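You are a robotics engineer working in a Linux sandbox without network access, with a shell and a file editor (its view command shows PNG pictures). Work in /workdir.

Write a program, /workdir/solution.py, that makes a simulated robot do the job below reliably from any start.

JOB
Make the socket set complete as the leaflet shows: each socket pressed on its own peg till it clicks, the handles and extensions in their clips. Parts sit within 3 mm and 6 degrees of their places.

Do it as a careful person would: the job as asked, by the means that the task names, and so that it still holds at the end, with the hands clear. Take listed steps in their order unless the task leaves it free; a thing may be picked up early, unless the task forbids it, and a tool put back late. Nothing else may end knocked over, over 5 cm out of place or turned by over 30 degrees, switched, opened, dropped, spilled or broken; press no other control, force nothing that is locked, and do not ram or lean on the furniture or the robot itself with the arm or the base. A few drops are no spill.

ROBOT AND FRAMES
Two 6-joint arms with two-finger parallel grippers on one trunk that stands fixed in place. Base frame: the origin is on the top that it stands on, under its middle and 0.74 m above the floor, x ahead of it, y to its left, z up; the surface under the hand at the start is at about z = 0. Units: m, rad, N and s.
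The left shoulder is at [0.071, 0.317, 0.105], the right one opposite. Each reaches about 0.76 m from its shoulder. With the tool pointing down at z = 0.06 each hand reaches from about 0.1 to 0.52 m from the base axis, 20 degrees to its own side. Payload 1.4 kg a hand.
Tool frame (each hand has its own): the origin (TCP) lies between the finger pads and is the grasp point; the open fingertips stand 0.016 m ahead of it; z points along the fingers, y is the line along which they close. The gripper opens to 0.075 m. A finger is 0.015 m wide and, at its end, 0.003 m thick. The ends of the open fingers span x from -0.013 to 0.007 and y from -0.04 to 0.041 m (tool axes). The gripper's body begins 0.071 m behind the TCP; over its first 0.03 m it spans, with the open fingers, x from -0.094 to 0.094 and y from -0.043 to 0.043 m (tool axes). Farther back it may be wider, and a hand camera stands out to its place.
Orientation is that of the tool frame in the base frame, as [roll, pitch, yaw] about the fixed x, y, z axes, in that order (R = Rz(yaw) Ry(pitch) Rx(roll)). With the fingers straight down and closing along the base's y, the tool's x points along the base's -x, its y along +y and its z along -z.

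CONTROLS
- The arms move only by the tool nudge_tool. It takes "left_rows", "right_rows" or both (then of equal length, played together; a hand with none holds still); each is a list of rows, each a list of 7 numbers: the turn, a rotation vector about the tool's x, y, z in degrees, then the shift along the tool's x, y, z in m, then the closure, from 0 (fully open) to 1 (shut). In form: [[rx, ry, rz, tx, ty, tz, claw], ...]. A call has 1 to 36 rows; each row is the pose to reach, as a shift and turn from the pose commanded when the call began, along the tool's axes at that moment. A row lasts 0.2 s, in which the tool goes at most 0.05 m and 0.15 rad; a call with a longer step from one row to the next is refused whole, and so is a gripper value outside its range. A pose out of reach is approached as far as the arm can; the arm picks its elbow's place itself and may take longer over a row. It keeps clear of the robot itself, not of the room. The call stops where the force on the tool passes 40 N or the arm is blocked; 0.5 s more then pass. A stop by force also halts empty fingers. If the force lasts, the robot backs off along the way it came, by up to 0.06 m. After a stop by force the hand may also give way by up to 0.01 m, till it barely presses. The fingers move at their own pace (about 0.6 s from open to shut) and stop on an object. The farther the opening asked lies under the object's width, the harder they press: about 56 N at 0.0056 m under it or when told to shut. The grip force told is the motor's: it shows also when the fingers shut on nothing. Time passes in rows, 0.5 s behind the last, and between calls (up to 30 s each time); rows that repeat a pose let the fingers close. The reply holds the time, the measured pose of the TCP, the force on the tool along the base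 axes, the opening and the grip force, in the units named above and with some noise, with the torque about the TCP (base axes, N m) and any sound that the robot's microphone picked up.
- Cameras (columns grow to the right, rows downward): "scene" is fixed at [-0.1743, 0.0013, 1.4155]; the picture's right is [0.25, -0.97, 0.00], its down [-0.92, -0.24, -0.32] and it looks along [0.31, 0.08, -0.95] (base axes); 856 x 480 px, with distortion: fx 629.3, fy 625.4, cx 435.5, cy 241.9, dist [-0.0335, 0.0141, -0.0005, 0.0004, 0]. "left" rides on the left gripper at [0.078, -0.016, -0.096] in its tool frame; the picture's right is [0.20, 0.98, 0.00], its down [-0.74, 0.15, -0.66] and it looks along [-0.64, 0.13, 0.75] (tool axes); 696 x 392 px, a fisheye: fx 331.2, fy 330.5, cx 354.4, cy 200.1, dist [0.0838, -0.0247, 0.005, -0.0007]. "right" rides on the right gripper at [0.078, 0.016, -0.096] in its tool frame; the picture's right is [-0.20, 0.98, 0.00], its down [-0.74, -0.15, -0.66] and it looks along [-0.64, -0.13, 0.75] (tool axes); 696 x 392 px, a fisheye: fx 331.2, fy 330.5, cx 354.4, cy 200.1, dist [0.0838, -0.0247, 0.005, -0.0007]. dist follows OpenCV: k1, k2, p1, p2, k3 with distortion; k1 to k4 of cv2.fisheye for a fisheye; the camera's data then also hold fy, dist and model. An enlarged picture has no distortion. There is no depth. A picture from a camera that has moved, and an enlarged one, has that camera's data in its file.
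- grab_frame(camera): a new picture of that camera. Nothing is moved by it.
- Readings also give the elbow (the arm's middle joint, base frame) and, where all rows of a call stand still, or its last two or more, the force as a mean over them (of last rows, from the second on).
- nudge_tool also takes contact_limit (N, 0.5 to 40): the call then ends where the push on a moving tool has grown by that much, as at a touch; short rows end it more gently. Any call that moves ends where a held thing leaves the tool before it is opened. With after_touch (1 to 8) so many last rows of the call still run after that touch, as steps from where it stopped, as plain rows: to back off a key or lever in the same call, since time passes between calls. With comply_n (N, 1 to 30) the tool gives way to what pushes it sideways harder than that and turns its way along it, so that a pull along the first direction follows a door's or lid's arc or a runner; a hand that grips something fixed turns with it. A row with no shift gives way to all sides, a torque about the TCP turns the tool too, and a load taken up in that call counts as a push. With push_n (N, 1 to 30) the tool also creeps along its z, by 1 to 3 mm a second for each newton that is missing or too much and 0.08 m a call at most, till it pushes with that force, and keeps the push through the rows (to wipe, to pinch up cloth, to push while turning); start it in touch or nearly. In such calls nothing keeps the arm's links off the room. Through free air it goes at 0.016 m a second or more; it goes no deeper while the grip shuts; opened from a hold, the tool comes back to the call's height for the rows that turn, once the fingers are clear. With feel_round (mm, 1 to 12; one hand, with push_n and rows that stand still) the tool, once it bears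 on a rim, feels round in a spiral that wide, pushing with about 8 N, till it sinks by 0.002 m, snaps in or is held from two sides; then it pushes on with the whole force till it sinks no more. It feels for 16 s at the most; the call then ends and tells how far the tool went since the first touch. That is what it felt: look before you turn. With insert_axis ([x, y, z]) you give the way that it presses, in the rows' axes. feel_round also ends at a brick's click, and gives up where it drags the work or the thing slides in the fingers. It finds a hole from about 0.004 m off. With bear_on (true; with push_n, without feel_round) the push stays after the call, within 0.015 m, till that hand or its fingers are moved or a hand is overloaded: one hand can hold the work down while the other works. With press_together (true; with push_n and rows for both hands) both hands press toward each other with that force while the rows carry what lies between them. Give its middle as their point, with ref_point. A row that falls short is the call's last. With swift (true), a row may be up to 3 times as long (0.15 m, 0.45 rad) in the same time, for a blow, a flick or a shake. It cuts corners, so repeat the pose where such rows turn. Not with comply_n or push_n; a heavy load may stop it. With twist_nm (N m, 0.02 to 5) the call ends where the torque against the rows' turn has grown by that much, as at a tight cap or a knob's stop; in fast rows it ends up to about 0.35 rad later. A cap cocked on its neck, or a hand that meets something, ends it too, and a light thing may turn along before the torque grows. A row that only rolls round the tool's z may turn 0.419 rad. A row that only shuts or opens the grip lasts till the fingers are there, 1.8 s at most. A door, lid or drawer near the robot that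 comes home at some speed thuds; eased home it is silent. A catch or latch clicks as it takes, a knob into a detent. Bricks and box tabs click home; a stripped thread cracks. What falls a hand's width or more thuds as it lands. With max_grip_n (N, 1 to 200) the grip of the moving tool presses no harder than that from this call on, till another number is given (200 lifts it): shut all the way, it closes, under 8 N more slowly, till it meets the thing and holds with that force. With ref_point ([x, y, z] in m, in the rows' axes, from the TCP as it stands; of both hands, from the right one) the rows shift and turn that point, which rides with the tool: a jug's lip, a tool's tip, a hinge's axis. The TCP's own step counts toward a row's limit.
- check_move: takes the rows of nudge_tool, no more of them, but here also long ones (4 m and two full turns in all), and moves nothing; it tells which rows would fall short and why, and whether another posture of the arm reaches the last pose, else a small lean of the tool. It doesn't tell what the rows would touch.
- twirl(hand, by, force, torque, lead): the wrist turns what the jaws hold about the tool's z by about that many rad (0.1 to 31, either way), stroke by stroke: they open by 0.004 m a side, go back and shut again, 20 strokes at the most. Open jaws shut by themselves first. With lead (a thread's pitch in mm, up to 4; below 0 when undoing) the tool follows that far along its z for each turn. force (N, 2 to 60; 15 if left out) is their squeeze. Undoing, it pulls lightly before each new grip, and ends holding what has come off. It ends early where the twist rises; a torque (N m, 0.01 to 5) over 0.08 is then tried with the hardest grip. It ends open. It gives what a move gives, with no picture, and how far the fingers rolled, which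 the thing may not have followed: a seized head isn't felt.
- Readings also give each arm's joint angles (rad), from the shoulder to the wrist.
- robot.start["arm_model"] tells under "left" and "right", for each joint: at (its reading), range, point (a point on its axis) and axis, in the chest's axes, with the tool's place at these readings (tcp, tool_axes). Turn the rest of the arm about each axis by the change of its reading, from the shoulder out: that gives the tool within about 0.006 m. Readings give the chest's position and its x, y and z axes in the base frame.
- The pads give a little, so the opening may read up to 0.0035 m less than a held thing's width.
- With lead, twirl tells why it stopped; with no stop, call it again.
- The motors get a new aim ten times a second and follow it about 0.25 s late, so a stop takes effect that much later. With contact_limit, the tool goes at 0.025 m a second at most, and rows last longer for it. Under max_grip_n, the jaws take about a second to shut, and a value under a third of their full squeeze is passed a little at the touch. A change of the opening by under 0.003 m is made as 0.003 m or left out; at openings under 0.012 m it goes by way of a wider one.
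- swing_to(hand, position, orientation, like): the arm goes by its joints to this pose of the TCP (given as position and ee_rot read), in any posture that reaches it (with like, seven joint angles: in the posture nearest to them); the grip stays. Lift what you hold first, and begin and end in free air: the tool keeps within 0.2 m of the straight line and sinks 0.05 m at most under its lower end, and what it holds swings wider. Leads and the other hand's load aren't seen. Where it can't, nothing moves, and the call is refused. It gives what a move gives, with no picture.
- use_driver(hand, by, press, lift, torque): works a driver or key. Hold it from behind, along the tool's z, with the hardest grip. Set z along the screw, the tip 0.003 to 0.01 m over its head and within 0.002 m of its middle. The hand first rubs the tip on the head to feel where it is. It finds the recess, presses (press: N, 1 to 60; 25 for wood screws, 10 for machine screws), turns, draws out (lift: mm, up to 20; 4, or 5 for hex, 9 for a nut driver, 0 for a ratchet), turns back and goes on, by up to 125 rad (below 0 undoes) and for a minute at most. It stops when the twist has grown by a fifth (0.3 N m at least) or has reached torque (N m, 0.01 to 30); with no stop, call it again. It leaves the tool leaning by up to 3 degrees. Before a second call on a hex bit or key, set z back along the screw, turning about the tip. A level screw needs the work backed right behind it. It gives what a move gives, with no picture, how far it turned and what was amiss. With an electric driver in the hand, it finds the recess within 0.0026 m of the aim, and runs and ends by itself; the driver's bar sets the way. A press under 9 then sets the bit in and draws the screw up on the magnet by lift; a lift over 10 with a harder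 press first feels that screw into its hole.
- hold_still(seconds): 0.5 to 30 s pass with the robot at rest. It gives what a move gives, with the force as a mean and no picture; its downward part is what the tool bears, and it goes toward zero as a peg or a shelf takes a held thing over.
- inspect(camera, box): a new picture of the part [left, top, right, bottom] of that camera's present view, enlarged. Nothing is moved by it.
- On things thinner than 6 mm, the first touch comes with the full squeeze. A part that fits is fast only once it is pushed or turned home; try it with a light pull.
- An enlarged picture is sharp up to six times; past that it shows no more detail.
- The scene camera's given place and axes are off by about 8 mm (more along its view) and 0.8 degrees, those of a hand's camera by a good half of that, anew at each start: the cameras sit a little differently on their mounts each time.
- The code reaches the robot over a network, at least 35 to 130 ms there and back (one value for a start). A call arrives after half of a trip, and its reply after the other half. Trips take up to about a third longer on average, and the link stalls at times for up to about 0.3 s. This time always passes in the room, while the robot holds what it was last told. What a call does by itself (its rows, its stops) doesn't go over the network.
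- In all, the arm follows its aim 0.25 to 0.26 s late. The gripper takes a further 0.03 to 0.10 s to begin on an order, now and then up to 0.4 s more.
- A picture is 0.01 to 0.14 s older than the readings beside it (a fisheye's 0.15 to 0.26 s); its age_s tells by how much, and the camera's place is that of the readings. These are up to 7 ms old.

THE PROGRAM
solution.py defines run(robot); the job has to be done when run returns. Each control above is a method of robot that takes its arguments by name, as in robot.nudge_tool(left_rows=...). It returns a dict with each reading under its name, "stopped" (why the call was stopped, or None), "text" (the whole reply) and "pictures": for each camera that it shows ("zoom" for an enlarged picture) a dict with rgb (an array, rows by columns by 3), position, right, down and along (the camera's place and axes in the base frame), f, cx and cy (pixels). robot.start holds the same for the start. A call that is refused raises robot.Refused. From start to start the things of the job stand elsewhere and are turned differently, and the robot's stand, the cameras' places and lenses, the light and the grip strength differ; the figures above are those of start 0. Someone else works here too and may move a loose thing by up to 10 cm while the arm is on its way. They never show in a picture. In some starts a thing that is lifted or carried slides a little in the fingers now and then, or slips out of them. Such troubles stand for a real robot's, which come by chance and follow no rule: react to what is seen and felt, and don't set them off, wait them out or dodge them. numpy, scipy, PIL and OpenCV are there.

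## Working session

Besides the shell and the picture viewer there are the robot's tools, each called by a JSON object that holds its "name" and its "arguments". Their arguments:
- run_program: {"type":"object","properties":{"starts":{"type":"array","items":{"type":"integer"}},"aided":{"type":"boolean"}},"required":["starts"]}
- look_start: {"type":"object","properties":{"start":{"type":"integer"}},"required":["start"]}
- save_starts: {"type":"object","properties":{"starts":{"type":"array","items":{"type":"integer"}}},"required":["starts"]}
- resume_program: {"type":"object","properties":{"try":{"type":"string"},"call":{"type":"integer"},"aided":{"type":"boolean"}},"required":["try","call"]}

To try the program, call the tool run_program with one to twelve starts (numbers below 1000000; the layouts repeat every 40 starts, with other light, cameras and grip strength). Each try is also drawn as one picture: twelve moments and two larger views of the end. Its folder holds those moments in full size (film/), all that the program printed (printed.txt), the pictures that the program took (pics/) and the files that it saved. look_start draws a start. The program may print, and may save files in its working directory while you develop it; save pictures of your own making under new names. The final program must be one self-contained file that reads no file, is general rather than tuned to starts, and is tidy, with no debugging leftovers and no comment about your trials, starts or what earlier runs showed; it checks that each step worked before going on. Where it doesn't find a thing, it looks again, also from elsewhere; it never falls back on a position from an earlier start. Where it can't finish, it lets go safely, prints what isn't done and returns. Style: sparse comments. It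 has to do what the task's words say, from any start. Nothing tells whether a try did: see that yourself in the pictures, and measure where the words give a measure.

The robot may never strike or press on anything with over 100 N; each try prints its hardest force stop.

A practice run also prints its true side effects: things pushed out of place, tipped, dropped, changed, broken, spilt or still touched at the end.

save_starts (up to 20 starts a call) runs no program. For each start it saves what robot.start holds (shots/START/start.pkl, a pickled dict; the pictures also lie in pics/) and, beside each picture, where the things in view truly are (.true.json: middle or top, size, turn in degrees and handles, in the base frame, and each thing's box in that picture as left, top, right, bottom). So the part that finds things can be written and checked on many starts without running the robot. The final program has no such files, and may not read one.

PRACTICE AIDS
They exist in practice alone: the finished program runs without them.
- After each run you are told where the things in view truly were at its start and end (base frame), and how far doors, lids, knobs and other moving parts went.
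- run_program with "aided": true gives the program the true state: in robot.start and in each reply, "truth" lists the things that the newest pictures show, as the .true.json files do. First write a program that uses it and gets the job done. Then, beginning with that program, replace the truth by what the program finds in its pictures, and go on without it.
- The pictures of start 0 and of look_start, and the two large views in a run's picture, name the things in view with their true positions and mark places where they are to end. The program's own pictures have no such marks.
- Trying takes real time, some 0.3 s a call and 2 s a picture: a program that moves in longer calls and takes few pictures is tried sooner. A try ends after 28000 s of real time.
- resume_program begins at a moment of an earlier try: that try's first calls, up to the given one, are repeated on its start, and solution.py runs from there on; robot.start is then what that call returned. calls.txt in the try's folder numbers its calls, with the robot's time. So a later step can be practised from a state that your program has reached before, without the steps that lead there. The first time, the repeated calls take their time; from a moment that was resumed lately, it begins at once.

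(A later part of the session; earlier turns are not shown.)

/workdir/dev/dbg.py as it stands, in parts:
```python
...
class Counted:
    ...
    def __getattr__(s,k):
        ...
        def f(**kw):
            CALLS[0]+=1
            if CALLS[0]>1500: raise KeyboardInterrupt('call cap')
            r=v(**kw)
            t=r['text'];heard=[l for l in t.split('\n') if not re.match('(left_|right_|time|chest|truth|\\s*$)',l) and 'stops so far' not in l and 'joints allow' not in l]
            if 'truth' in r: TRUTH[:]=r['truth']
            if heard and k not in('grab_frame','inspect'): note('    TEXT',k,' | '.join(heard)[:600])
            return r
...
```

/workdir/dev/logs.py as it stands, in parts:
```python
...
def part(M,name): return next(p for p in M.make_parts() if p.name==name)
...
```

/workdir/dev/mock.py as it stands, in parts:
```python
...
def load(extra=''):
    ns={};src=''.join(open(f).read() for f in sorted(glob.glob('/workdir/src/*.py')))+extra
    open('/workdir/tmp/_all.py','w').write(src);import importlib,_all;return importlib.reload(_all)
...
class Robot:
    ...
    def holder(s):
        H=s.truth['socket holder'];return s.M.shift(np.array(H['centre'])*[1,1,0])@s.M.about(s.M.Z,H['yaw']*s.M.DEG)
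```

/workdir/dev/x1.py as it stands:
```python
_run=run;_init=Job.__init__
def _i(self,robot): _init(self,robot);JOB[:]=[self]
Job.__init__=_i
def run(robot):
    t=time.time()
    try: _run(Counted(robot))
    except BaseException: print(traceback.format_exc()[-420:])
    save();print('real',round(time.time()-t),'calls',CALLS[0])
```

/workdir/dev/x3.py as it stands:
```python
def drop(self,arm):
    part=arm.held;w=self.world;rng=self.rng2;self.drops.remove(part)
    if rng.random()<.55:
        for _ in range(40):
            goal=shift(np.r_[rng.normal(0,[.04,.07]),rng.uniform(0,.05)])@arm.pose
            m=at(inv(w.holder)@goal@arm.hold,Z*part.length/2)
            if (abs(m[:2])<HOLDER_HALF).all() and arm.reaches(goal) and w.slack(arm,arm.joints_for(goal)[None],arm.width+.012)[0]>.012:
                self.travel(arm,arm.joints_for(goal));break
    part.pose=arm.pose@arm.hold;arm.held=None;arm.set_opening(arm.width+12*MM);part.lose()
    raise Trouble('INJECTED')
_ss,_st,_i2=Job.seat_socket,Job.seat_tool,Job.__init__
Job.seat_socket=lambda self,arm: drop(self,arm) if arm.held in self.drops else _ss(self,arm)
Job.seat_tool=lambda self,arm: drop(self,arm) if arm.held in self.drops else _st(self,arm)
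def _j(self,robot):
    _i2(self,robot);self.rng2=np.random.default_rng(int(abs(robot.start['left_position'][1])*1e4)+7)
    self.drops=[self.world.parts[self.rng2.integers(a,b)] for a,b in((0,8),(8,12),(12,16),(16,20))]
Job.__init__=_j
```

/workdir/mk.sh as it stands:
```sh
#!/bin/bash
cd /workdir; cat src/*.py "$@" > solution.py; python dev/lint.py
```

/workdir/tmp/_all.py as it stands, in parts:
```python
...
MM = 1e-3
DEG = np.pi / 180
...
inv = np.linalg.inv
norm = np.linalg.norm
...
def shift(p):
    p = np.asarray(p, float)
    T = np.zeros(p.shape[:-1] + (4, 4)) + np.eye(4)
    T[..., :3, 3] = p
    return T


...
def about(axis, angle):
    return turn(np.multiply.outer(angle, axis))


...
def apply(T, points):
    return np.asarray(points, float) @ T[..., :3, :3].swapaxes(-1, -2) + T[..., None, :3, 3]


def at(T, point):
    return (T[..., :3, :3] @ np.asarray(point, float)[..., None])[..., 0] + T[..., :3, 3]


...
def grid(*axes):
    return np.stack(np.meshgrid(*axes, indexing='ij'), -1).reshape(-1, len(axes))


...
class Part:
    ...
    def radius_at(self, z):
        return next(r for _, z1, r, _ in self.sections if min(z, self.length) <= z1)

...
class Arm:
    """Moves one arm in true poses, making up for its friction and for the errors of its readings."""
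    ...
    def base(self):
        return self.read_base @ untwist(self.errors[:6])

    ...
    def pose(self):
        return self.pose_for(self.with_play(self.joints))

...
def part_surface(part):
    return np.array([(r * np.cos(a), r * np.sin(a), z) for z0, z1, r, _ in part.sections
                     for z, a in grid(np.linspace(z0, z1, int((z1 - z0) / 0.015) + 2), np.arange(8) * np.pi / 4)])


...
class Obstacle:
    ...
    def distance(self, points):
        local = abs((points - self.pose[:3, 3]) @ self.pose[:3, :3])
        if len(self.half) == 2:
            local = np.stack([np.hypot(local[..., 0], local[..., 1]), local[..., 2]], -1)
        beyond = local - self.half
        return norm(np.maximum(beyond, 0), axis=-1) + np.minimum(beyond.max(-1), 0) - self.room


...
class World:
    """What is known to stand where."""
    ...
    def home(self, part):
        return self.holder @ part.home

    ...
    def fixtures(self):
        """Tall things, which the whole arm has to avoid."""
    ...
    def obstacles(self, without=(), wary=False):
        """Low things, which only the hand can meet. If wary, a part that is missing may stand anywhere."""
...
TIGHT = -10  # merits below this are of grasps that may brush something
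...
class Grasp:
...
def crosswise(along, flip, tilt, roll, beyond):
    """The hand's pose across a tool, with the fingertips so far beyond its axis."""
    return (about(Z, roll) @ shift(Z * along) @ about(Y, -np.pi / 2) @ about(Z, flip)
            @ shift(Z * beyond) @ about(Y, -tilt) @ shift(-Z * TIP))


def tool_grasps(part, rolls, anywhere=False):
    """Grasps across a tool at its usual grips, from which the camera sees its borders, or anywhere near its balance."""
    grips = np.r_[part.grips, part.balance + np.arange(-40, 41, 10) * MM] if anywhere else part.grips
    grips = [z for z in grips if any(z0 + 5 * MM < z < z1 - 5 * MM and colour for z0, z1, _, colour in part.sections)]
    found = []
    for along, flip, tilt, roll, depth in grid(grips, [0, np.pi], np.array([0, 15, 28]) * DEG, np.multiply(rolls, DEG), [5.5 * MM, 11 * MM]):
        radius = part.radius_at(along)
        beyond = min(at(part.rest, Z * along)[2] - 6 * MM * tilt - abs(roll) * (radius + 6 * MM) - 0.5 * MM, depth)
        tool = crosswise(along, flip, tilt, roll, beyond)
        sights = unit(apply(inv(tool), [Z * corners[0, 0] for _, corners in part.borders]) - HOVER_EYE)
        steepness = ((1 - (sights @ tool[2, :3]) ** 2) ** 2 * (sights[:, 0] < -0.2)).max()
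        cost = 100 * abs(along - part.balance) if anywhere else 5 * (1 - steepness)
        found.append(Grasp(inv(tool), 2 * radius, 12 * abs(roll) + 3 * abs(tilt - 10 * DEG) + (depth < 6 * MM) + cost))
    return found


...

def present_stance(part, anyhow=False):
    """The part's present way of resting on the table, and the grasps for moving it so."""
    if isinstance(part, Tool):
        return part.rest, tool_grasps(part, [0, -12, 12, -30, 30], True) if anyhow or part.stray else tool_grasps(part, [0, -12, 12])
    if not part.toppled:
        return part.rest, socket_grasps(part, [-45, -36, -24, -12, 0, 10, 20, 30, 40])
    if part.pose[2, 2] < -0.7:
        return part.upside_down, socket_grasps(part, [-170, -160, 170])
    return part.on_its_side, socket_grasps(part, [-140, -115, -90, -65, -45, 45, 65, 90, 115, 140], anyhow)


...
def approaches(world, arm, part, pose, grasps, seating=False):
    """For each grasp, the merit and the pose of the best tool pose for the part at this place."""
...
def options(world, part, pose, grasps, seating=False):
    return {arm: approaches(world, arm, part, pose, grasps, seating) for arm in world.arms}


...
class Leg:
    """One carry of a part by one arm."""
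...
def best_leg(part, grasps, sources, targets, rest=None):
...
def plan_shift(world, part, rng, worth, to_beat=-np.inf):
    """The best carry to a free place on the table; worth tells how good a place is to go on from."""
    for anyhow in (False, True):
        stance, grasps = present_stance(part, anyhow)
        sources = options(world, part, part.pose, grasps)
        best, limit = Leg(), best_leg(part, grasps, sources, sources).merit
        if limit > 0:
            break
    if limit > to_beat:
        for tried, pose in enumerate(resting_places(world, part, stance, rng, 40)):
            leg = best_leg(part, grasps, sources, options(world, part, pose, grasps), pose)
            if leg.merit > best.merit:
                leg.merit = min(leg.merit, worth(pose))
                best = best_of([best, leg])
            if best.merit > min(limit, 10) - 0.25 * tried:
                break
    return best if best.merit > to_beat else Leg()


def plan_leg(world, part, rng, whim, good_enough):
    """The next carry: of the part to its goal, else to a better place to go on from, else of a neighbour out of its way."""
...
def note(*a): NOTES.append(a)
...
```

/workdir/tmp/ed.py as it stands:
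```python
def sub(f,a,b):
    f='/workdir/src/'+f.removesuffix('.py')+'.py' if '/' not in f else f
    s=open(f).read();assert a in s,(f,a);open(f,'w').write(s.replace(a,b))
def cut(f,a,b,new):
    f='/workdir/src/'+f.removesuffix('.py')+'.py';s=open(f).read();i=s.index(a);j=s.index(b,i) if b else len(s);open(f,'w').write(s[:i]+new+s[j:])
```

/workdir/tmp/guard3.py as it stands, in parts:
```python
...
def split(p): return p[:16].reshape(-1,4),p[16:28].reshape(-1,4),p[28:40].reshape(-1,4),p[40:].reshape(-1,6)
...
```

View /workdir/runs/056_start136/film.png

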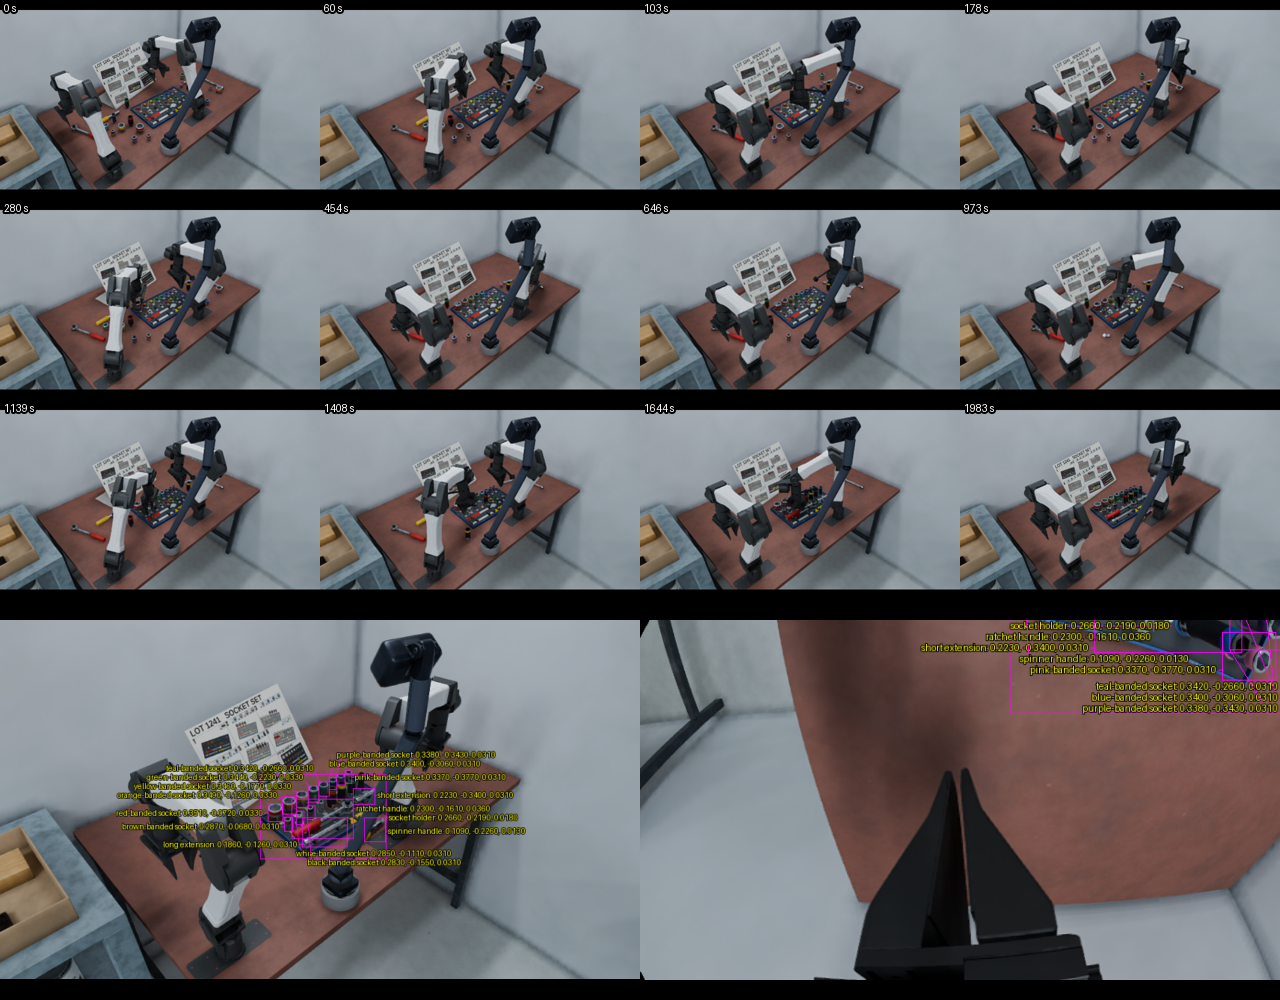

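```bash
cd /workdir && ./ev.sh 056 | cut -c1-1300; cat tmp/pl.py; ls runs/056_start136 | tr '\n' ' ' | cut -c1-600
```

```text
== 056_start103
144 retry2 red; 236 T INJECTED; 258 LEG blue socket right 4.97 rest; 292 id blue 7.59; 353 T INJECTED; 373 LEG brown socket right 13.86 rest; 406 id brown 8.37; 541 T INJECTED; 563 LEG deep blue socket right 4.83 rest; 601 LEG deep blue socket right 8.33 rest; 636 id deep blue 7.77; 661 T INJECTED; 725 id short extension 8.95
== 056_start126
150 T orange socket has shifted in fingers; 178 id orange 8.43; 247 T INJECTED; 273 LEG teal socket right 14.28 rest; 308 id teal 8.26; 352 retry2 blue; 356 LEG purple socket left 13.39 rest; 426 T white socket gone; 450 id white 7.34; 460 T INJECTED; 490 LEG white socket left 7.43 rest; 527 LEG white socket left 6.56 rest; 562 id white 7.4; 643 T INJECTED; 674 LEG deep yellow socket left 8.2 rest; 717 id deep yellow 8.59; 804 T INJECTED; 838 T missed short extension; 914 id short extension 9.04
== 056_start131
1 head pan, tilt: [-0.323, 1.134]; 2 head pan, tilt: [-0.323, 1.134]; 3 head pan, tilt: [-0.323, 1.134]; 4 head pan, tilt: [-0.323, 1.134]; 5 head pan, tilt: [-0.323, 1.134]; 7 head pan, tilt: [-0.323, 1.134]; 8 head pan, tilt: [-0.323, 1.134]; 10 head pan, tilt: [-0.323, 1.134]; 11 head pan, tilt: [-0.323, 1.134]; 13 head pan, tilt: [-0.323, 1.134]; 15 head pan, tilt: [-0.323, 1.134]; 17 head pan, tilt: [-0.323, 1.134]; 19 head pan, tilt: [-0.323, 1.134]; 21 head pan, tilt: [-0.323, 1.134]; 23 head pan, tilt: [-0.323, 1.134]; 25 head pan, tilt: [-0.323, 1.134]; 27 head pan, tilt: [-0.323, 1.134]; 29 head pan, tilt: [-0.323, 1.134]; 31 head pan, tilt: [-0.323, 1.134]; 32 head pan, tilt: [-0.323, 1.134]; 34 head pan, tilt: [-0.323, 1.134]; 36 head pan, tilt: [-0.323, 1.134]; 38 head pan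, tilt: [-0.323, 1.134]; 40 head pan, tilt: [-0.323, 1.134]; 42 head pan, tilt: [-0.323, 1.134]; 44 head pan, tilt: [-0.323, 1.134]; 46 head pan, tilt: [-0.323, 1.134]; 48 head pan, tilt: [-0.323, 1.134]; 50 head pan, tilt: [-0.323, 1.134]; 52 head pan, tilt: [-0.323, 1.134]; 54 head pan, tilt: [-0.323, 1.134]; 56 head pan, tilt: [-0.323, 1.134]; 58 head pan, tilt: [-0.323, 1.134]; 60 head pan, tilt: [-0.323, 1.134]; 62 head pan, tilt: [-0.323, 1.134]; 64 head pan, tilt: [-0.323, 1.134]; 66 head pan
== 056_start136
220 retry2 teal; 229 retry3 teal; 281 T INJECTED; 302 LEG pink socket right 9.94 rest; 333 LEG pink socket right 9.6 rest; 365 id pink 7.72; 409 T INJECTED; 429 LEG white socket left 5.58 rest; 468 LEG white socket left 8.15 rest; 505 id white 7.28; 588 T INJECTED; 608 LEG deep yellow socket left 8.73 rest; 651 id deep yellow 8.15; 715 retry2 deep blue; 806 T INJECTED; 836 id spinner handle 6.63; 836 NO WAY spinner handle [119.4, -232.9, 13.0]; 874 NO WAY spinner handle [119.4, -232.9, 13.0]; 889 NO WAY spinner handle [119.4, -232.9, 13.0]; 905 NO WAY spinner handle [119.4, -232.9, 13.0]
== 056_start147
139 stopped in row 6 (left hand): the held thing left the tool; the comman; 139 T slip left hand; 164 id orange 8.38; 262 T INJECTED; 280 LEG purple socket left -19.95 rest; 323 LEG purple socket left 9.17 rest; 329 stopped in row 5 (left hand): the held thing left the tool; the comman; 329 T slip left hand; 353 LEG purple socket left 6.22 rest; 389 id purple 8.19; 458 T INJECTED; 478 LEG white socket left 14.43 rest; 509 id white 6.9; 589 heard: thud; 589 T INJECTED; 612 LEG deep yellow socket left 14.35 rest; 654 id deep yellow 8.06; 717 T INJECTED; 792 id short extension 9.26; 921 check 0.39 0.25
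== 056_start158
143 T orange socket has shifted in fingers; 171 id orange 8.39; 255 retry2 teal; 264 retry3 teal; 289 LEG purple socket left 13.29 rest; 330 T INJECTED; 350 LEG pink socket right 7.59 rest; 390 LEG pink socket left 7.83 rest; 394 T pink socket gone; 419 LEG pink socket left 7.0 rest; 427 T missed pink socket; 454 LEG pink socket left 6.83 rest; 490 LEG pink socket left 3.88 rest; 526 id pink 7.72; 572 T INJECTED; 595 LEG white socket left -16.95 rest; 629 LEG white socket left 7.26 rest; 664 LEG white socket right 7.98 rest; 698 id white 7.45; 794 T INJECTED; 816 LEG deep yellow socket left 1.9 rest; 859 LEG deep yellow socket right 7.32 rest; 898 id deep yellow 7.8; 1018 T INJECTED; 1098 id spinner handle 7.88
"""plans every part from the first checkpoint of the runs, seating them in order; prints weak merits"""
import pickle,sys,glob,re,time,numpy as np
sys.path[:0]=['dev']
from drops import *
M=load('\ndef note(*a): pass')
from _all import *
for d in sys.argv[1:]:
    d=glob.glob('runs/'+d)[0]
    ck=pickle.load(open(min(glob.glob(d+'/ck_*'),key=lambda f:int(f.split('_')[-1][:-4])),'rb'))
    arms=[]
    for a in ck['arms']:
        b=Arm.__new__(Arm);b.__dict__.update(a);b.held=None;b.__dict__.setdefault('refused',[]);arms.append(b)
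    w=World(arms);w.__dict__.update(ck['world']);w.table_middle=w.holder[:3,3];rng=np.random.default_rng(0);out=[]
    for p in w.parts: p.pose,p.seated=ck['parts'][p.name]
    for p in w.parts:
        for attempt in range(5):
            if p.seated or p.pose is None: break
            leg=plan_leg(w,p,rng,0,6-2*attempt)
            if leg.part is None: out.append('NO WAY '+p.name);break
            if leg.merit<5 or leg.rest is not None: out.append(f'{leg.part.name.replace(" socket","")} {leg.arm.hand[0]}{leg.merit:.0f}'+'r'*(leg.rest is not None))
            if leg.rest is None: p.pose,p.seated=w.home(p),True
            else: leg.part.pose=leg.rest
    print(d[5:],int(d.split('start')[1])%40,out,flush=True)
calls.txt ck_116.pkl ck_138.pkl ck_162.pkl ck_181.pkl ck_197.pkl ck_233.pkl ck_250.pkl ck_272.pkl ck_383.pkl ck_400.pkl ck_523.pkl ck_541.pkl ck_561.pkl ck_578.pkl ck_671.pkl ck_690.pkl ck_719.pkl ck_741.pkl ck_778.pkl ck_836.pkl ck_859.pkl ck_874.pkl ck_889.pkl ck_905.pkl film film.png log.pkl moves.pkl notes.txt pics printed.txt solution.py 
```

```bash
cd /workdir && sed -i "s/and 'stops so far' not in l/and 'head pan' not in l and 'stops so far' not in l/" dev/dbg.py && sed -i "s/re.sub(r'TEXT \\\\w+ ','',t)!='heard: snap'/'head pan' not in t and re.sub(r'TEXT \\\\w+ ','',t)!='heard: snap'/" ev.sh; ./ev.sh 056_start131; cat > dev/ck.py <<'E'
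import pickle,sys,glob,re,time,numpy as np
sys.path[:0]=['/workdir/dev']
from drops import *
M=load('\ndef note(*a): pass')
from _all import *
def world_at(run,call=None):
    d=glob.glob('/workdir/runs/'+run)[0];fs=sorted(glob.glob(d+'/ck_*'),key=lambda f:int(f.split('_')[-1][:-4]))
    ck=pickle.load(open(fs[0] if call is None else fs[call] if call<0 else f'{d}/ck_{call}.pkl','rb'))
    arms=[]
    for a in ck['arms']:
        b=Arm.__new__(Arm);b.__dict__.update(a);b.held=None;b.__dict__.setdefault('refused',[]);arms.append(b)
    w=World(arms);w.__dict__.update(ck['world']);w.table_middle=w.holder[:3,3]
    for p in w.parts: p.pose,p.seated=ck['parts'][p.name]
    return w
E
cat > tmp/g1.py <<'E'
import sys;sys.path[:0]=['dev']
from ck import *
w=world_at('056_start136',859);p=w.parts[18];print(p.pose[:3].round(3),[a.base[:3,3].round(3) for a in w.arms],p.balance)
for arm in w.arms:
  for flip in (0,np.pi):
    print(arm.hand,flip)
    for tilt in (-45,-30,-15,0,15,30,45):
        row=[]
        for al in (10,20,30,45,60,72,90,105,120,135):
            gs=[Grasp(inv(crosswise(al*MM,flip,tilt*DEG,r*DEG,5.5*MM)),2*p.radius_at(al*MM),0) for r in (0,-12,12,-30,30,-45,45)]
            m,t=approaches(w,arm,p,p.pose,gs);row.append(f'{m.max():4.0f}/{m.argmax()}' if m.max()>-99 else '   .  ')
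        if any('/' in r for r in row): print(f'{tilt:4}',''.join(row))
E
python tmp/g1.py
```

```text
== 056_start131
146 T INJECTED; 166 LEG orange socket right 13.76 rest; 198 id orange 8.91; 260 retry2 green; 268 retry3 green; 371 retry2 brown; 411 T INJECTED; 433 LEG black socket right -12.21 rest; 465 id black 8.63; 540 retry2 deep yellow; 574 T INJECTED; 596 LEG deep blue socket right 5.84 rest; 601 T something is in way of deep blue socket; 625 LEG deep blue socket right -18.62 rest; 659 LEG deep blue socket right 8.36 rest; 694 id deep blue 7.68; 758 T INJECTED; 845 id ratchet handle 8.68
[[ 0.    -0.996  0.09   0.112]
 [ 0.    -0.09  -0.996 -0.153]
 [ 1.     0.     0.     0.013]] [array([0.061, 0.297, 0.108]), array([ 0.058, -0.307,  0.101])] 0.08214754039107962
left 0
left 3.141592653589793
  30   14/0   9/1 -16/1   .     .     .     .     .     .     .  
  45   13/0  13/0 -11/0   .     .     .     .     .     .     .  
right 0
 -30   13/0  13/0  10/0   .     .     .     .     .     .     .  
 -15   15/0  11/1 -11/1   .     .     .     .     .   -29/3   .  
   0   11/1   7/1 -13/3   .     .     .     .     .     .     .  
  15  -17/3 -17/3 -25/3   .     .     .     .     .     .     .  
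right 3.141592653589793
 -15  -29/3 -20/3   .     .     .     .     .     .     .     .  
   0    .   -16/3   .     .     .     .     .     .     .     .  
```

```bash
cd /workdir && cat > tmp/e4.py <<'E'
import sys;sys.path.insert(0,'tmp')
from ed import *
cut('g_plan','def tool_grasps(','        radius = part.radius_at(along)','''def tool_grasps(part, rolls, freedom=0):
    """Grasps across a tool: at its usual grips, from which the camera sees its borders, else near its balance, else anywhere."""
    grips = [part.grips, np.r_[part.grips, part.balance + np.arange(-40, 41, 10) * MM], np.arange(8 * MM, part.length, 12 * MM)][freedom]
    grips = [z for z in grips if any(z0 + 5 * MM < z < z1 - 5 * MM and colour for z0, z1, _, colour in part.sections)]
    tilts = np.array([0, 15, 28] if freedom < 2 else [-30, -15, 0, 15, 30, 45]) * DEG
    found = []
    for along, flip, tilt, roll, depth in grid(grips, [0, np.pi], tilts, np.multiply(rolls, DEG), [5.5 * MM, 11 * MM][:1 + (freedom < 2)]):
''')
sub('g_plan',"- 6 * MM * tilt - abs(roll)","- 6 * MM * abs(tilt) - abs(roll)")
sub('g_plan',"100 * abs(along - part.balance) if anywhere else","100 * abs(along - part.balance) if freedom else")
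sub('g_plan',"def present_stance(part, anyhow=False):","def present_stance(part, freedom=0):")
sub('g_plan',"tool_grasps(part, [0, -12, 12, -30, 30], True) if anyhow or part.stray else tool_grasps(part, [0, -12, 12])",
 "tool_grasps(part, [0, -12, 12, -30, 30], max(freedom, 1)) if freedom or part.stray else tool_grasps(part, [0, -12, 12])")
sub('g_plan',"115, 140], anyhow)","115, 140], freedom > 0)")
sub('g_plan',"""    for anyhow in (False, True):
        stance, grasps = present_stance(part, anyhow)
        sources = options(world, part, part.pose, grasps)
        best, limit = Leg(), best_leg(part, grasps, sources, sources).merit
        if limit > 0:
            break
""","""    for freedom in range(3):
        stance, grasps = present_stance(part, freedom)
        sources = options(world, part, part.pose, grasps)
        best, limit = Leg(), best_leg(part, grasps, sources, sources).merit
        if limit > (0 if freedom == 0 else TIGHT):
            break
""")
E
python tmp/e4.py; cat > tmp/mc.py <<'E'
"""random drops on the table: how often is there no way"""
import sys;sys.path[:0]=['dev']
from ck import *
rng=np.random.default_rng(int(sys.argv[1]));N=int(sys.argv[2]);kind=sys.argv[3];t0=time.time()
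runs=[r[5:] for r in glob.glob('runs/05[346]_*')];res=[]
while len(res)<N:
    w=world_at(runs[rng.integers(len(runs))],-1)
    for p in w.parts: p.pose,p.seated=w.home(p),True
    p=w.parts[rng.integers(16,20) if kind=='tool' else rng.integers(16)];p.seated=False
    arm=w.arms[rng.integers(2)];r,b=rng.uniform([.12,-1.8],[.5,1.8]);m=arm.base[:3,3]*[1,1,0]+[r*np.cos(b),r*np.sin(b),0]
    stance=p.rest if kind=='tool' else p.stances[rng.choice(3,p=[.15,.7,.15])]
    p.pose=shift(m)@about(Z,rng.uniform(0,6.28))@shift(-at(stance,Z*p.length/2)*[1,1,0])@stance
    p.stray=stance is not p.rest
    pts=apply(p.pose,part_surface(p))
    if m[0]<.04 or abs(m[1]-w.holder[1,3])>.52 or min(o.distance(pts).min() for o in w.fixtures()+w.obstacles([p])[1:])<2*MM: continue
    leg=plan_leg(w,p,rng,0,6);res.append(leg.merit)
    if leg.merit<TIGHT:
        print(f'{leg.merit:5.0f}',p.name,'xy',(m[:2]*1e3).round(),'axis',p.pose[:3,2].round(1),'base',[round(norm((m-a.base[:3,3])[:2])*1e3) for a in w.arms],'holder',(at(inv(w.holder),m)[:2]*1e3).round(),flush=True)
res=np.array(res);print(kind,'none',np.isinf(res).mean(),'tight',(res<TIGHT).mean(),time.time()-t0)
E
./mk.sh dev/dbg.py dev/x1.py dev/x3.py; (timeout 570 python tmp/mc.py 1 100 tool > tmp/m1.txt & timeout 570 python tmp/mc.py 1 100 socket > tmp/m2.txt; wait); cat tmp/m1.txt tmp/m2.txt
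```

```text
unused: ['SHOW']
tool none 0.0 tight 0.0 356.10804319381714
 -inf blue socket xy [ 55. 179.] axis [ 1. -0.  0.] base [123, 479] holder [ -12. -222.]
  -18 black socket xy [ 94. 418.] axis [0. 0. 1.] base [120, 712] holder [-211. -246.]
```

```bash
cd /workdir && cat src/c_vision.py
```

```text
# ---------------------------------------------------------------- pictures and edge fitting

def camera_pose(picture):
    T = shift(picture['position'])
    u, _, v = np.linalg.svd(np.array([picture['right'], picture['down'], picture['along']]).T)
    T[:3, :3] = u @ v
    return T


class View:
    """A picture together with the pose of its camera."""

    def __init__(self, picture):
        self.lens = {key: picture[key] for key in ('f', 'fy', 'cx', 'cy', 'model', 'dist') if key in picture}
        self.rgb = picture['rgb']
        self.size = np.array(self.rgb.shape[1::-1])
        self.read_pose = camera_pose(picture)
        self.pose = self.read_pose
        self.gain = np.ones(3, np.float32)

    @property
    def eye(self):
        return self.pose[:3, 3]

    def image_of(self, local):
        x, y, z = np.moveaxis(local, -1, 0)
        k = self.lens.get('dist')
        if self.lens.get('model') == 'fisheye':
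            r = np.hypot(x, y) + 1e-12
            t = np.minimum(np.arctan2(r, z), 1.5)
            gain = t * (1 + t ** 2 * (k[0] + t ** 2 * (k[1] + t ** 2 * (k[2] + t ** 2 * k[3])))) / r
            a, b = x * gain, y * gain
        else:
            a, b = x / np.maximum(z, 1e-6), y / np.maximum(z, 1e-6)
            if k is not None:
                r2 = np.minimum(a * a + b * b, 3.0)
                gain = 1 + r2 * (k[0] + r2 * (k[1] + r2 * k[4]))
                a, b = (a * gain + 2 * k[2] * a * b + k[3] * (r2 + 2 * a * a),
                        b * gain + 2 * k[3] * a * b + k[2] * (r2 + 2 * b * b))
        lens = self.lens
        return np.stack([lens['f'] * a + lens['cx'], lens.get('fy', lens['f']) * b + lens['cy']], -1)

    def project(self, points):
        return self.image_of((points - self.eye) @ self.pose[:3, :3])

    def inside(self, pixels, border=3):
        return ((pixels > border) & (pixels < self.size - 1 - border)).all(-1)

    def smooth(self, sigma):
        return cv2.GaussianBlur(self.rgb * self.gain, (0, 0), sigma)


def sample(image, pixels):
    """Bilinear lookup for a two-dimensional array of pixel positions."""
    pixels = np.clip(pixels, -1e4, 1e4).astype(np.float32)
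    return cv2.remap(image, pixels[..., 0], pixels[..., 1], cv2.INTER_LINEAR, borderMode=cv2.BORDER_REPLICATE)


def match_edges(view, image, covered, T, edges, reach):
    """Searches across each model edge for the change in colour that the edges' judge likes best."""
    points, along, outward, judge = edges
    pixels = view.project(apply(T, points))
    tangent = view.project(apply(T, points + 1e-4 * along)) - pixels
    normal = unit(tangent[:, ::-1] * [1, -1])
    normal *= np.sign((normal * (view.project(apply(T, points + 1e-4 * outward)) - pixels)).sum(1))[:, None]
    offsets = np.arange(-reach - 1, reach + 1.01, 0.5)
    strength, score = judge(sample(image, pixels[:, None] + normal[:, None] * offsets[:, None]))
    offsets = offsets[1:-1]
    k = np.argmax((score * np.exp(-0.5 * (offsets / reach) ** 2))[:, 1:-1], 1) + 1
    i = np.arange(len(k))
    before, peak, after = strength[i, k - 1], strength[i, k], strength[i, k + 1]
    found = offsets[k] + 0.5 * np.clip(0.5 * (before - after) / np.minimum(before - 2 * peak + after, -1e-6), -1, 1)
    x, y = np.clip(pixels + 0.5, 0, view.size - 1).astype(int).T
    visible = view.inside(pixels) & ~covered[y, x]
    ok = (score[i, k] > 1) & visible
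    return points[ok], (pixels + normal * found[:, None])[ok], normal[ok], int(visible.sum())


@dataclass
class Fit:
    pose: np.ndarray
    information: np.ndarray
    inliers: int
    share: float


def fit_edges(view, edges_at, start, frame, spread, reaches, covered, blur=0.8):
    """Fits a rigid pose to the picture. The prior's spread is a twist in the given frame."""
    image = view.smooth(blur)
    local, v = inv(frame) @ start, np.zeros(6)
    nudges = np.vstack([np.zeros(6), 1e-5 * np.eye(6)])
    for reach in reaches:
        T = frame @ untwist(v) @ local
        points, targets, normals, tried = match_edges(view, image, covered, T, edges_at(T), reach)
        for _ in range(5):
            misses = ((targets - view.project(apply(frame @ untwist(v + nudges) @ local, points))) * normals).sum(-1)
            J = (misses[0] - misses[1:]).T / 1e-5
            weight = 0.25 / (1 + (misses[0] / (0.25 * reach)) ** 2) / max(1, reach / 4) ** 2
            information = J.T @ (J * weight[:, None])
            v += np.linalg.solve(information + np.diag(spread ** -2), J.T @ (weight * misses[0]) - v / spread ** 2)
    inliers = int((abs(misses[0]) < 0.5 * reaches[-1]).sum())
    return Fit(frame @ untwist(v) @ local, information, inliers, inliers / max(tried, 1))


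# ---------------------------------------------------------------- the holder

PRINTED_BARS = [(-170.4, -72.5, -38, 25, 'red'), (-72.5, 24, -38, 14.6, 'steel'), (78.9, 168.9, -38, 14.6, 'steel'),
                (-168.2, -8.2, -84, 14.6, 'steel'), (7.7, 88.3, -84, 25, 'yellow'), (88.3, 167.9, -84, 14.6, 'steel')]
PRINTED_DISC = (41.8, -38, 18.2)


def holder_edges(parts, eye):
    """Edges of the holder's rim and of the rings and outlines printed on it, for an eye in the holder's frame."""
    pieces = []

    def add(points, outward, inner, outer='plate', height=PLATE):
        outward = np.broadcast_to(np.pad(np.atleast_2d(outward), ((0, 0), (0, 1))), (len(points), 3))
        step = np.subtract(COLOURS[outer], COLOURS[inner])
        pieces.append((np.c_[points * MM, np.full(len(points), height)], np.cross(Z, outward), outward,
                       np.tile(step, (len(points), 1))))

    def compass(angles):
        return np.c_[np.cos(angles), np.sin(angles)]

    for part in parts:
        if isinstance(part, Socket):
            radius = max(part.top_radius / MM, 11) + 0.7
            n = compass(np.linspace(0, 2 * np.pi, int(2.5 * radius), endpoint=False))
            for side in (-1, 1):
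                add(part.home[:2, 3] / MM + n * (radius + 1.5 * side), n * side, part.colour)
    for u0, u1, v, width, colour in PRINTED_BARS:
        u = np.arange(u0 + 2, u1 - 1, 3.0)
        for side in (-1, 1):
            add(grid(u, [v + side * width / 2]), [0, side], colour)
        if colour != 'steel':
            add(grid([u1], v + np.arange(-6, 7, 2.0)), [1, 0], colour, 'steel')
    n = compass(np.r_[0:151:8, 210:360:8] * DEG)
    add(PRINTED_DISC[:2] + n * PRINTED_DISC[2], n, 'steel')
    for n in np.array([[1, 0], [-1, 0], [0, 1], [0, -1]]):
        half, span = abs(n) @ HOLDER_HALF, abs(n[::-1]) @ HOLDER_HALF - 0.008
        line = np.outer(np.arange(-span, span, 0.004), n[::-1])
        add((line + n * half) / MM, n, 'rim', 'table', 0 if eye[:2] @ n > half else RIM_TOP)
        half -= RIM_WIDTH
        add((line + n * half) / MM, -n, 'rim', 'plate', RIM_TOP if eye[:2] @ n > half else PLATE)
    *geometry, steps = [np.concatenate(column) for column in zip(*pieces)]

    def judge(profile):
        change = profile[:, 2:] - profile[:, :-2]
        aligned = (change * unit(steps)[:, None]).sum(2)
        likely = np.clip((aligned / (norm(change, axis=2) + 1e-6) - 0.7) / 0.2, 0, 1)
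        return aligned, aligned * likely / np.maximum(3, 0.08 * norm(steps, axis=1))[:, None]

    return *geometry, judge


def holder_print(parts, u, v):
    image = np.tile(np.float32(COLOURS['plate']), u.shape + (1,))
    for part in parts:
        if isinstance(part, Socket):
            r = np.hypot(u - part.home[0, 3], v - part.home[1, 3])
            ring = abs(r - max(part.top_radius, 11 * MM) - 0.7 * MM) < 1.5 * MM
            image[ring | (r < PEG_RADIUS)] = COLOURS[part.colour]
    u, v = u / MM, v / MM
    for u0, u1, middle, width, colour in PRINTED_BARS:
        image[(u > u0) & (u < u1) & (abs(v - middle) < width / 2)] = COLOURS[colour]
    image[np.hypot(u - PRINTED_DISC[0], v - PRINTED_DISC[1]) < PRINTED_DISC[2]] = COLOURS['steel']
    image[(abs(u) > 182) | (abs(v) > 109)] = COLOURS['rim']
    return image


def contrast(image):
    detail = cv2.GaussianBlur(image, (0, 0), 1.2) - cv2.GaussianBlur(image, (0, 0), 4.8)
    detail = detail @ np.float32([[0.5, 0.8, 0.5], [0.5, -0.8, 0.5], [0.5, 0, -1]])
    return detail / (norm(detail, axis=2, keepdims=True) + 15)


def search_holder(view, parts, guess, span, yaw_span):
    """Best match of the holder's print near a guessed pose."""
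    cell = 2 * MM
    half = np.round(HOLDER_HALF / cell).astype(int)
    margin = int(span / cell)
    fine = np.meshgrid(*[(np.arange(-2 * h, 2 * h) + 0.5) * cell / 2 for h in half])
    pattern = contrast(cv2.resize(holder_print(parts, *fine), None, fx=0.5, fy=0.5, interpolation=cv2.INTER_AREA))
    u, v = np.meshgrid(*[(np.arange(-h - margin, h + margin) + 0.5) * cell for h in half])
    plane = np.stack([u, v, 0 * u + PLATE], -1)
    image = view.smooth(1.0)
    best = (-np.inf, guess)
    for yaw in np.arange(-yaw_span, yaw_span + 0.01, 2.5 * DEG):
        T = guess @ about(Z, yaw)
        pixels = view.project(apply(T, plane))
        seen = contrast(sample(image, pixels)) * view.inside(pixels)[..., None]
        _, score, _, place = cv2.minMaxLoc(cv2.matchTemplate(seen, pattern, cv2.TM_CCORR))
        if score > best[0]:
            best = (score, T @ shift(np.r_[(np.array(place) - margin) * cell, 0]))
    return best[1]


def search_leaflet(views, holder):
    """Pose of the leaflet's lower edge, where pale paper meets the reddish table."""
    maps = []
    for view in views:
        image = view.smooth(1.0)
        reddish = np.clip(((image[..., 0] - image[..., 2]) / (image.sum(2) + 20) - 0.04) / 0.06, 0, 1)
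        maps.append((np.clip((image.min(2) - 60) / 50, 0, 1) * (1 - reddish), reddish))
    half = LEAFLET_SIZE[0] / 2
    across, upward = np.linspace(-half, half, 20), np.linspace(0.01, 0.12, 8)

    def outline(grow):
        sides = apply(about(X, LEAFLET_LEAN), grid([-half - grow, half + grow], upward, [0]))
        return np.vstack([grid(across, [-grow], [0]), sides]) + Z * 4 * MM

    best = holder @ shift(Y * (HOLDER_HALF[1] + 0.06))
    for step, count in ((0.016, 8), (0.006, 3), (0.002, 3)):
        k = np.arange(-count, count + 1)
        moves = grid(k * step, k * step * 0.6, [0], [0], [0], k * step * 3)
        poses = best @ untwist(moves)
        inner, outer = apply(poses, outline(-0.7 * step)), apply(poses, outline(0.7 * step))
        score = 0
        for view, (paper, table) in zip(views, maps):
            a, b = view.project(inner), view.project(outer)
            score += (sample(paper, a) * sample(table, b) * (view.inside(a) & view.inside(b))).sum(1)
        best = poses[score.argmax()]
    return best


def white_balance(views, holder):
    """Gains that give the holder's pale bars their known colour."""
    bars = np.vstack([grid(np.arange(u0 + 4, u1 - 3, 4.0) * MM, [v * MM], [PLATE])
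                      for u0, u1, v, _, colour in PRINTED_BARS if colour == 'steel'])
    seen = []
    for view in views:
        pixels = view.project(apply(holder, bars))
        seen.extend(sample(view.smooth(0.8), pixels[None])[0][view.inside(pixels)])
    seen = np.array(seen)
    brightness = seen.sum(1)
    return np.float32([170, 173, 175] / np.median(seen[brightness > 0.8 * np.percentile(brightness, 85)], 0))
```

```bash
cd /workdir && cat src/d_parts.py; cat dev/lint.py
```

```text
# ---------------------------------------------------------------- recognising parts

@cache
def likeness(colour, sheen=0):
    """How well each coded pixel value suits a surface; the last entry is for pixels that the hand covers."""
    cube = grid(*[np.arange(2, 256, 4)] * 3).astype(np.float32)
    shades = [*SHADES[colour], np.add(SHADES[colour][-1], sheen)]
    shades = np.linspace(shades[:-1], shades[1:], 10).reshape(-1, 3)
    miss = np.min([norm(cube - shade, axis=1) / (9 + 0.075 * norm(shade)) for shade in shades], 0)
    return np.append(1 / (1 + miss ** 4), np.nan).astype(np.float32)


def colour_codes(image):
    return np.clip(image / 4, 0, 63).astype(np.int32) @ np.int32([64 * 64, 64, 1])


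def likeness_at(view, colour, points, behind=False):
    """Likeness of the pixels that show the points. Behind a part, only those count that show no other known thing."""
    x, y = np.moveaxis(np.clip(view.project(points) + 0.5, 0, view.size - 1).astype(int), -1, 0)
    return likeness(colour)[(view.backdrop if behind else view.codes)[y, x]]


def on_side(angles, radius, heights):
    a, z = grid(np.multiply(angles, DEG), heights).T
    return np.c_[radius * np.cos(a), radius * np.sin(a), z]


def features(part):
    """Patches as (colour, points in it, points around it, is an end face), with x towards the eye."""
    found, upright = [], isinstance(part, Socket)
    for k, (z0, z1, r, colour) in enumerate(part.sections):
        if colour is None or z1 - z0 < 9 * MM or (upright and colour == 'steel'):
            continue
        heights = np.linspace(z0 + 3 * MM, z1 - 3 * MM, int((z1 - z0) / 0.016) + 2)
        ends = [z for j, z in ((k - 1, z0 - 4 * MM), (k + 1, z1 + 4 * MM))
                if not 0 <= j < len(part.sections) or part.sections[j][3] not in (colour, None)]
        around = np.vstack([on_side([-90, 90], r + 3.5 * MM, heights), on_side([-30, 0, 30], r, ends)])
        found.append((colour, on_side(np.linspace(-1, 1, 4) * (32 if colour == 'steel' else 50), r, heights), around, False))
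    if upright:
        r, z = part.top_radius, [part.length]
        found.append(('metal', on_side(range(0, 360, 36), 0.9 * r - 0.8 * MM, z),
                      on_side(range(80, 281, 40), r + 3 * MM, z), True))
    return found


def nearness(view, points):
    return np.clip((0.46 - norm(view.eye - points, axis=-1)) / 0.25, 0, 1)


def agreement(part, poses, views, strict=True):
    """How well the views show the part at each pose, from 0 to 1. If strict, a patch out of sight counts against it."""
    patches = features(part)
    middles = at(poses, Z * part.length / 2)
    sums, weights = np.zeros((2, len(patches), len(poses)))
    for view in views:
        weight = nearness(view, middles) * view.inside(view.project(middles), -40)
        k = np.flatnonzero(weight)
        if not len(k):
            continue
        sight = unit(view.eye - middles[k])
        along = (sight * poses[k, :3, 2]).sum(1)
        facing = ((sight + Z)[:, None] @ poses[k, :3, :3])[:, 0]
        frames = poses[k] @ about(Z, np.arctan2(facing[:, 1], facing[:, 0]))
        for j, (colour, within, around, end) in enumerate(patches):
            a, b = likeness_at(view, colour, apply(frames, within)), likeness_at(view, colour, apply(frames, around), behind=end)
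            seen = np.isfinite(a).mean(1)
            w = weight[k] * seen ** 2 * np.clip(2 * (abs(along) if end else np.sqrt(1 - along ** 2)) - 0.3, 0, 1)
            sums[j, k] += w * (np.nansum(a, 1) / (seen * len(within) + 1e-6) - np.nansum(b, 1) / (np.isfinite(b).sum(1) + 1e-6))
            weights[j, k] += w
    shares = np.ones_like(weights) if strict else np.minimum(weights, 0.5) ** 2 + 1e-9
    return np.exp(np.average(np.log(np.maximum(sums / (weights + 0.15), 0.02)), 0, shares))


def presence(colour, centres, radius, views):
    """How much the views show the colour at the near side of upright cylinders."""
    sums, weights = np.zeros((2, len(centres)))
    for view in views:
        weight = nearness(view, centres)
        k = np.flatnonzero(weight)
        value = likeness_at(view, colour, centres[k] + radius * unit((view.eye - centres[k]) * [1, 1, 0]))
        sums[k] += weight[k] * np.nan_to_num(value)
        weights[k] += weight[k] * np.isfinite(value)
    return sums / (weights + 0.3)


def locate(part, views, spots):
    """The likeliest pose in which the part rests on the spots in its ordinary way, as (score, pose)."""
    z0, z1, radius, colour = part.key
    count = 60 if isinstance(part, Tool) else 1
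    key = at(part.rest, Z * (z0 + z1) / 2)
    spun = about(Z, np.arange(count) * 2 * np.pi / count) @ shift(-key * [1, 1, 0]) @ part.rest
    centres = spots + Z * key[2]
    value = presence(colour, centres, radius * (count == 1), views)
    likely = np.argsort(-value)[:max(1, (value > 0.25).sum())]
    around = centres[likely, None] + on_side(range(0, 360, 60), radius + 0.015, [0])
    value = value[likely] - presence(colour, around.reshape(-1, 3), 0, views).reshape(-1, 6).mean(1)
    likely = likely[np.argsort(-value)[:min(30000 // count, 1500)]]
    poses = (shift(spots[likely])[:, None] @ spun).reshape(-1, 4, 4)
    scores = agreement(part, poses, views)
    middles = at(poses, Z * part.length / 2)
    found = []
    for _ in range(2):
        best = scores.argmax()
        found.append(polish(part, poses[best], views))
        scores[(norm(middles - middles[best], axis=1) < 0.022) & (poses[:, :3, 2] @ poses[best, :3, 2] > 0)] = 0
    return max(found, key=lambda item: item[0])


def polish(part, pose, views, strict=True):
    """Slides and turns the part on its surface to where it agrees best, as (score, pose)."""
    for step in (2.5 * MM, 1.2 * MM, 0.6 * MM):
        k = np.arange(-2, 3) * step
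        moves = grid(k, k, [0], [0], [0], k[::2] / part.length if isinstance(part, Tool) else [0])
        pivot = shift(at(pose, Z * part.length / 2))
        poses = pivot @ untwist(moves) @ inv(pivot) @ pose
        scores = agreement(part, poses, views, strict)
        pose = poses[scores.argmax()]
    return scores.max(), pose


def slide_along(part, pose, view):
    """Slides a lying tool along its axis to where its borders show, as (score, pose)."""
    eye = at(inv(pose), view.eye)
    facing = np.arctan2(eye[1], eye[0] + 0.5 * norm(eye[:2])) / DEG
    moves = np.arange(-14, 14, 0.25) * MM
    poses = pose @ shift(np.outer(moves, Z))
    score, total = 0 * moves, 0.1
    for way, corners in part.borders:
        z, r = max(corners, key=lambda c: way * (c[0] - eye[2]) / (norm(eye[:2]) - c[1]))
        within, beyond = (likeness_at(view, part.key[3], apply(poses, on_side(
            facing + np.linspace(-20, 20, 5), r, z + side * way * np.arange(0.25, 5, 0.25) * MM))) for side in (-1, 1))
        seen = np.isfinite(within + beyond)
        weight = seen[abs(moves) < 5 * MM].mean() ** 2 * unit(eye - Z * z)[0] ** 4
        score += weight * np.nansum(within - beyond, 1) / np.maximum(seen.sum(1), 0.4 * seen.shape[1])
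        total += weight
    return score.max() / total, poses[score.argmax()]


def drive_roll(ratchet, views):
    """Whether the ratchet lies upright or on either side, told by where its dark drive square shows."""
    rolls = np.array([0, -100, 100]) * DEG
    poses = shift(np.outer(rolls != 0, Z * 7 * MM)) @ ratchet.pose @ about(Z, rolls)
    centres = apply(poses, ratchet.drive + grid([0], *[np.arange(-4, 5, 2) * MM] * 2))
    points = centres[:, :, None] + grid(*[[-3 * MM, 3 * MM]] * 3)
    dark = presence('drive', points.reshape(-1, 3), 0, views).reshape(points.shape[:3]).mean(2).max(1)
    return rolls[np.argmax(dark + 0.1 * (rolls == 0))]


def shaft_slope(part, home, view):
    """The angle by which a tool's shaft rises from its clips, found as the one along which its shading runs most evenly."""
    z0, z1, radius, _ = part.sections[1]
    eye = at(inv(home), view.eye)
    around = np.arctan2(eye[1], eye[0]) + np.arcsin(np.linspace(-0.95, 0.6, 24) * np.sign(eye[1]))
    points = on_side(around / DEG, radius, np.linspace(z0 + 7 * MM, z1 - 5 * MM, 40))
    slopes = np.arange(-12, 12.1, 0.25) * DEG
    pixels = view.project(apply(home @ part.sloped(slopes), points))
    shading = np.diff(sample(view.smooth(0.6).mean(2), pixels).reshape(len(slopes), 24, 40), axis=1)
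    return slopes[(abs(shading.mean(2)).sum(1) / (abs(shading).mean(2).sum(1) + 1e-6)).argmax()]


def part_edges(part, pose, view):
    """The part's outlines and colour borders as the view shows them, each with the colour just inside it."""
    eye = at(inv(pose), view.eye)
    facing, across = np.arctan2(eye[1], eye[0]) / DEG, np.hypot(eye[0], eye[1])
    pieces = []

    def add(points, along, outward, colour):
        pieces.append((points, *np.broadcast_arrays(along, outward, points)[:2], np.full(len(points), colour, object)))

    for k, (z0, z1, r, colour) in enumerate(part.sections):
        limb = np.arccos(min(r / across, 1)) / DEG
        plain = colour in ('steel', None) or (colour == 'black' and part.key[3] != 'black')
        arc = facing + np.linspace(-0.85, 0.85, 25) * limb
        if not plain or z1 - z0 > 9 * MM:
            sides = on_side([facing - limb, facing + limb], r, np.linspace(z0 + 2 * MM, z1 - 2 * MM, int((z1 - z0) / 0.002)))
            add(sides, Z, sides * [1, 1, 0], None if plain else colour)
        for z, way in ((z0, -1), (z1, 1)):
            if not plain or (k, way) == (0, -1):
                ring = on_side(arc, r - 0.7 * MM * (z == 0), [z])
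                add(ring, np.cross(Z, ring), way * Z, None if plain else colour)
    if eye[2] > part.length and isinstance(part, Socket):
        ring = on_side(facing + np.linspace(105, 255, 30), part.top_radius - 0.9 * MM, [part.length])
        add(ring, np.cross(Z, ring), ring * [1, 1, 0], None if part.deep else 'steel')
    points, *rest = [np.concatenate(column) for column in zip(*pieces)]
    rays = points[:, None] + unit(eye - points)[:, None] * np.geomspace(2 * MM, 0.06, 14)[:, None]
    hidden = np.any([(rays[..., 2] > z0) & (rays[..., 2] < z1) & (norm(rays[..., :2], axis=2) < r - 0.5 * MM)
                     for z0, z1, r, _ in part.sections], (0, 2))
    *geometry, colours = [column[~hidden] for column in (points, *rest)]

    def judge(profile):
        strength = norm(profile[:, 2:] - profile[:, :-2], axis=2)
        codes = np.pad(colour_codes(profile), ((0, 0), (4, 4)), 'edge')
        likely = np.full(strength.shape, 0.6)
        for colour in set(colours) - {None}:
            like = likeness(colour)[codes[colours == colour]]
            likely[colours == colour] = like[:, :-10] * (1 - 0.8 * like[:, 10:])
        return strength, strength * likely / 2

    return *geometry, judge


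def fit_part(part, view, start, frame, spread):
    per_mm = view.lens['f'] * MM / norm(view.eye - frame[:3, 3])
    return fit_edges(view, lambda T: part_edges(part, T, view), start, frame, np.array(spread),
                     np.round(np.array([4, 2.5, 1.2, 0.6, 0.5]) * per_mm + 1), view.codes < 0, blur=0.6 + 0.08 * per_mm)


import ast,sys,builtins,collections
src=open('/workdir/solution.py').read();tree=ast.parse(src);defs=collections.defaultdict(list)
for n in ast.walk(tree):
    if isinstance(n,ast.ClassDef):
        for f in n.body:
            if isinstance(f,ast.FunctionDef): defs['.'+f.name].append(f)
for f in tree.body:
    if isinstance(f,ast.FunctionDef): defs[f.name].append(f)
def fits(f,c,m):
    a=f.args;names=[x.arg for x in a.args][m:];n=len(c.args);kw=[k.arg for k in c.keywords]
    if any(isinstance(x,ast.Starred) for x in c.args) or None in kw: return True
    if n>len(names) and not a.vararg: return False
    if any(k not in names[n:]+[x.arg for x in a.kwonlyargs] for k in kw) and not a.kwarg: return False
    return all(x in kw for x in names[n:len(names)-len(a.defaults)])
known=set(dir(builtins));attrs=set()
for n in ast.walk(tree):
    if isinstance(n,ast.Name) and isinstance(n.ctx,ast.Store): known.add(n.id)
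    elif isinstance(n,(ast.FunctionDef,ast.ClassDef)): known.add(n.name);attrs.add(n.name)
    elif isinstance(n,ast.arg): known.add(n.arg)
    elif isinstance(n,ast.alias): known.add((n.asname or n.name).split('.')[0])
    elif isinstance(n,ast.ExceptHandler) and n.name: known.add(n.name)
    if isinstance(n,ast.Attribute) and isinstance(n.ctx,ast.Store): attrs.add(n.attr)
    if isinstance(n,ast.ClassDef): attrs|={t.id for s in n.body for t in ast.walk(s) if isinstance(t,ast.Name) and isinstance(t.ctx,ast.Store)}
used=set()
for n in ast.walk(tree):
    if isinstance(n,ast.Call):
        k='.'+n.func.attr if isinstance(n.func,ast.Attribute) else getattr(n.func,'id',None)
        if k in defs and k not in('.__init__','.eye') and not any(fits(f,n,k[0]=='.') for f in defs[k]): print('CALL',n.lineno,ast.unparse(n)[:90])
    if isinstance(n,ast.Name) and isinstance(n.ctx,ast.Load):
        used.add(n.id)
        if n.id not in known: print('NAME',n.lineno,n.id)
    if isinstance(n,ast.Attribute) and isinstance(n.ctx,ast.Load):
        used.add('.'+n.attr)
        if getattr(n.value,'id','') in('arm','self','world','part','leg','view','fit') and n.attr not in attrs and n.attr[0]!='_': print('ATTR',n.lineno,n.attr)
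top=[t.id for s in tree.body if isinstance(s,ast.Assign) for t in ast.walk(s) if isinstance(t,ast.Name) and isinstance(t.ctx,ast.Store)]
print('unused:',[k for k in [*defs,*top] if k not in used and '__' not in k and k not in('run','restore')])
```

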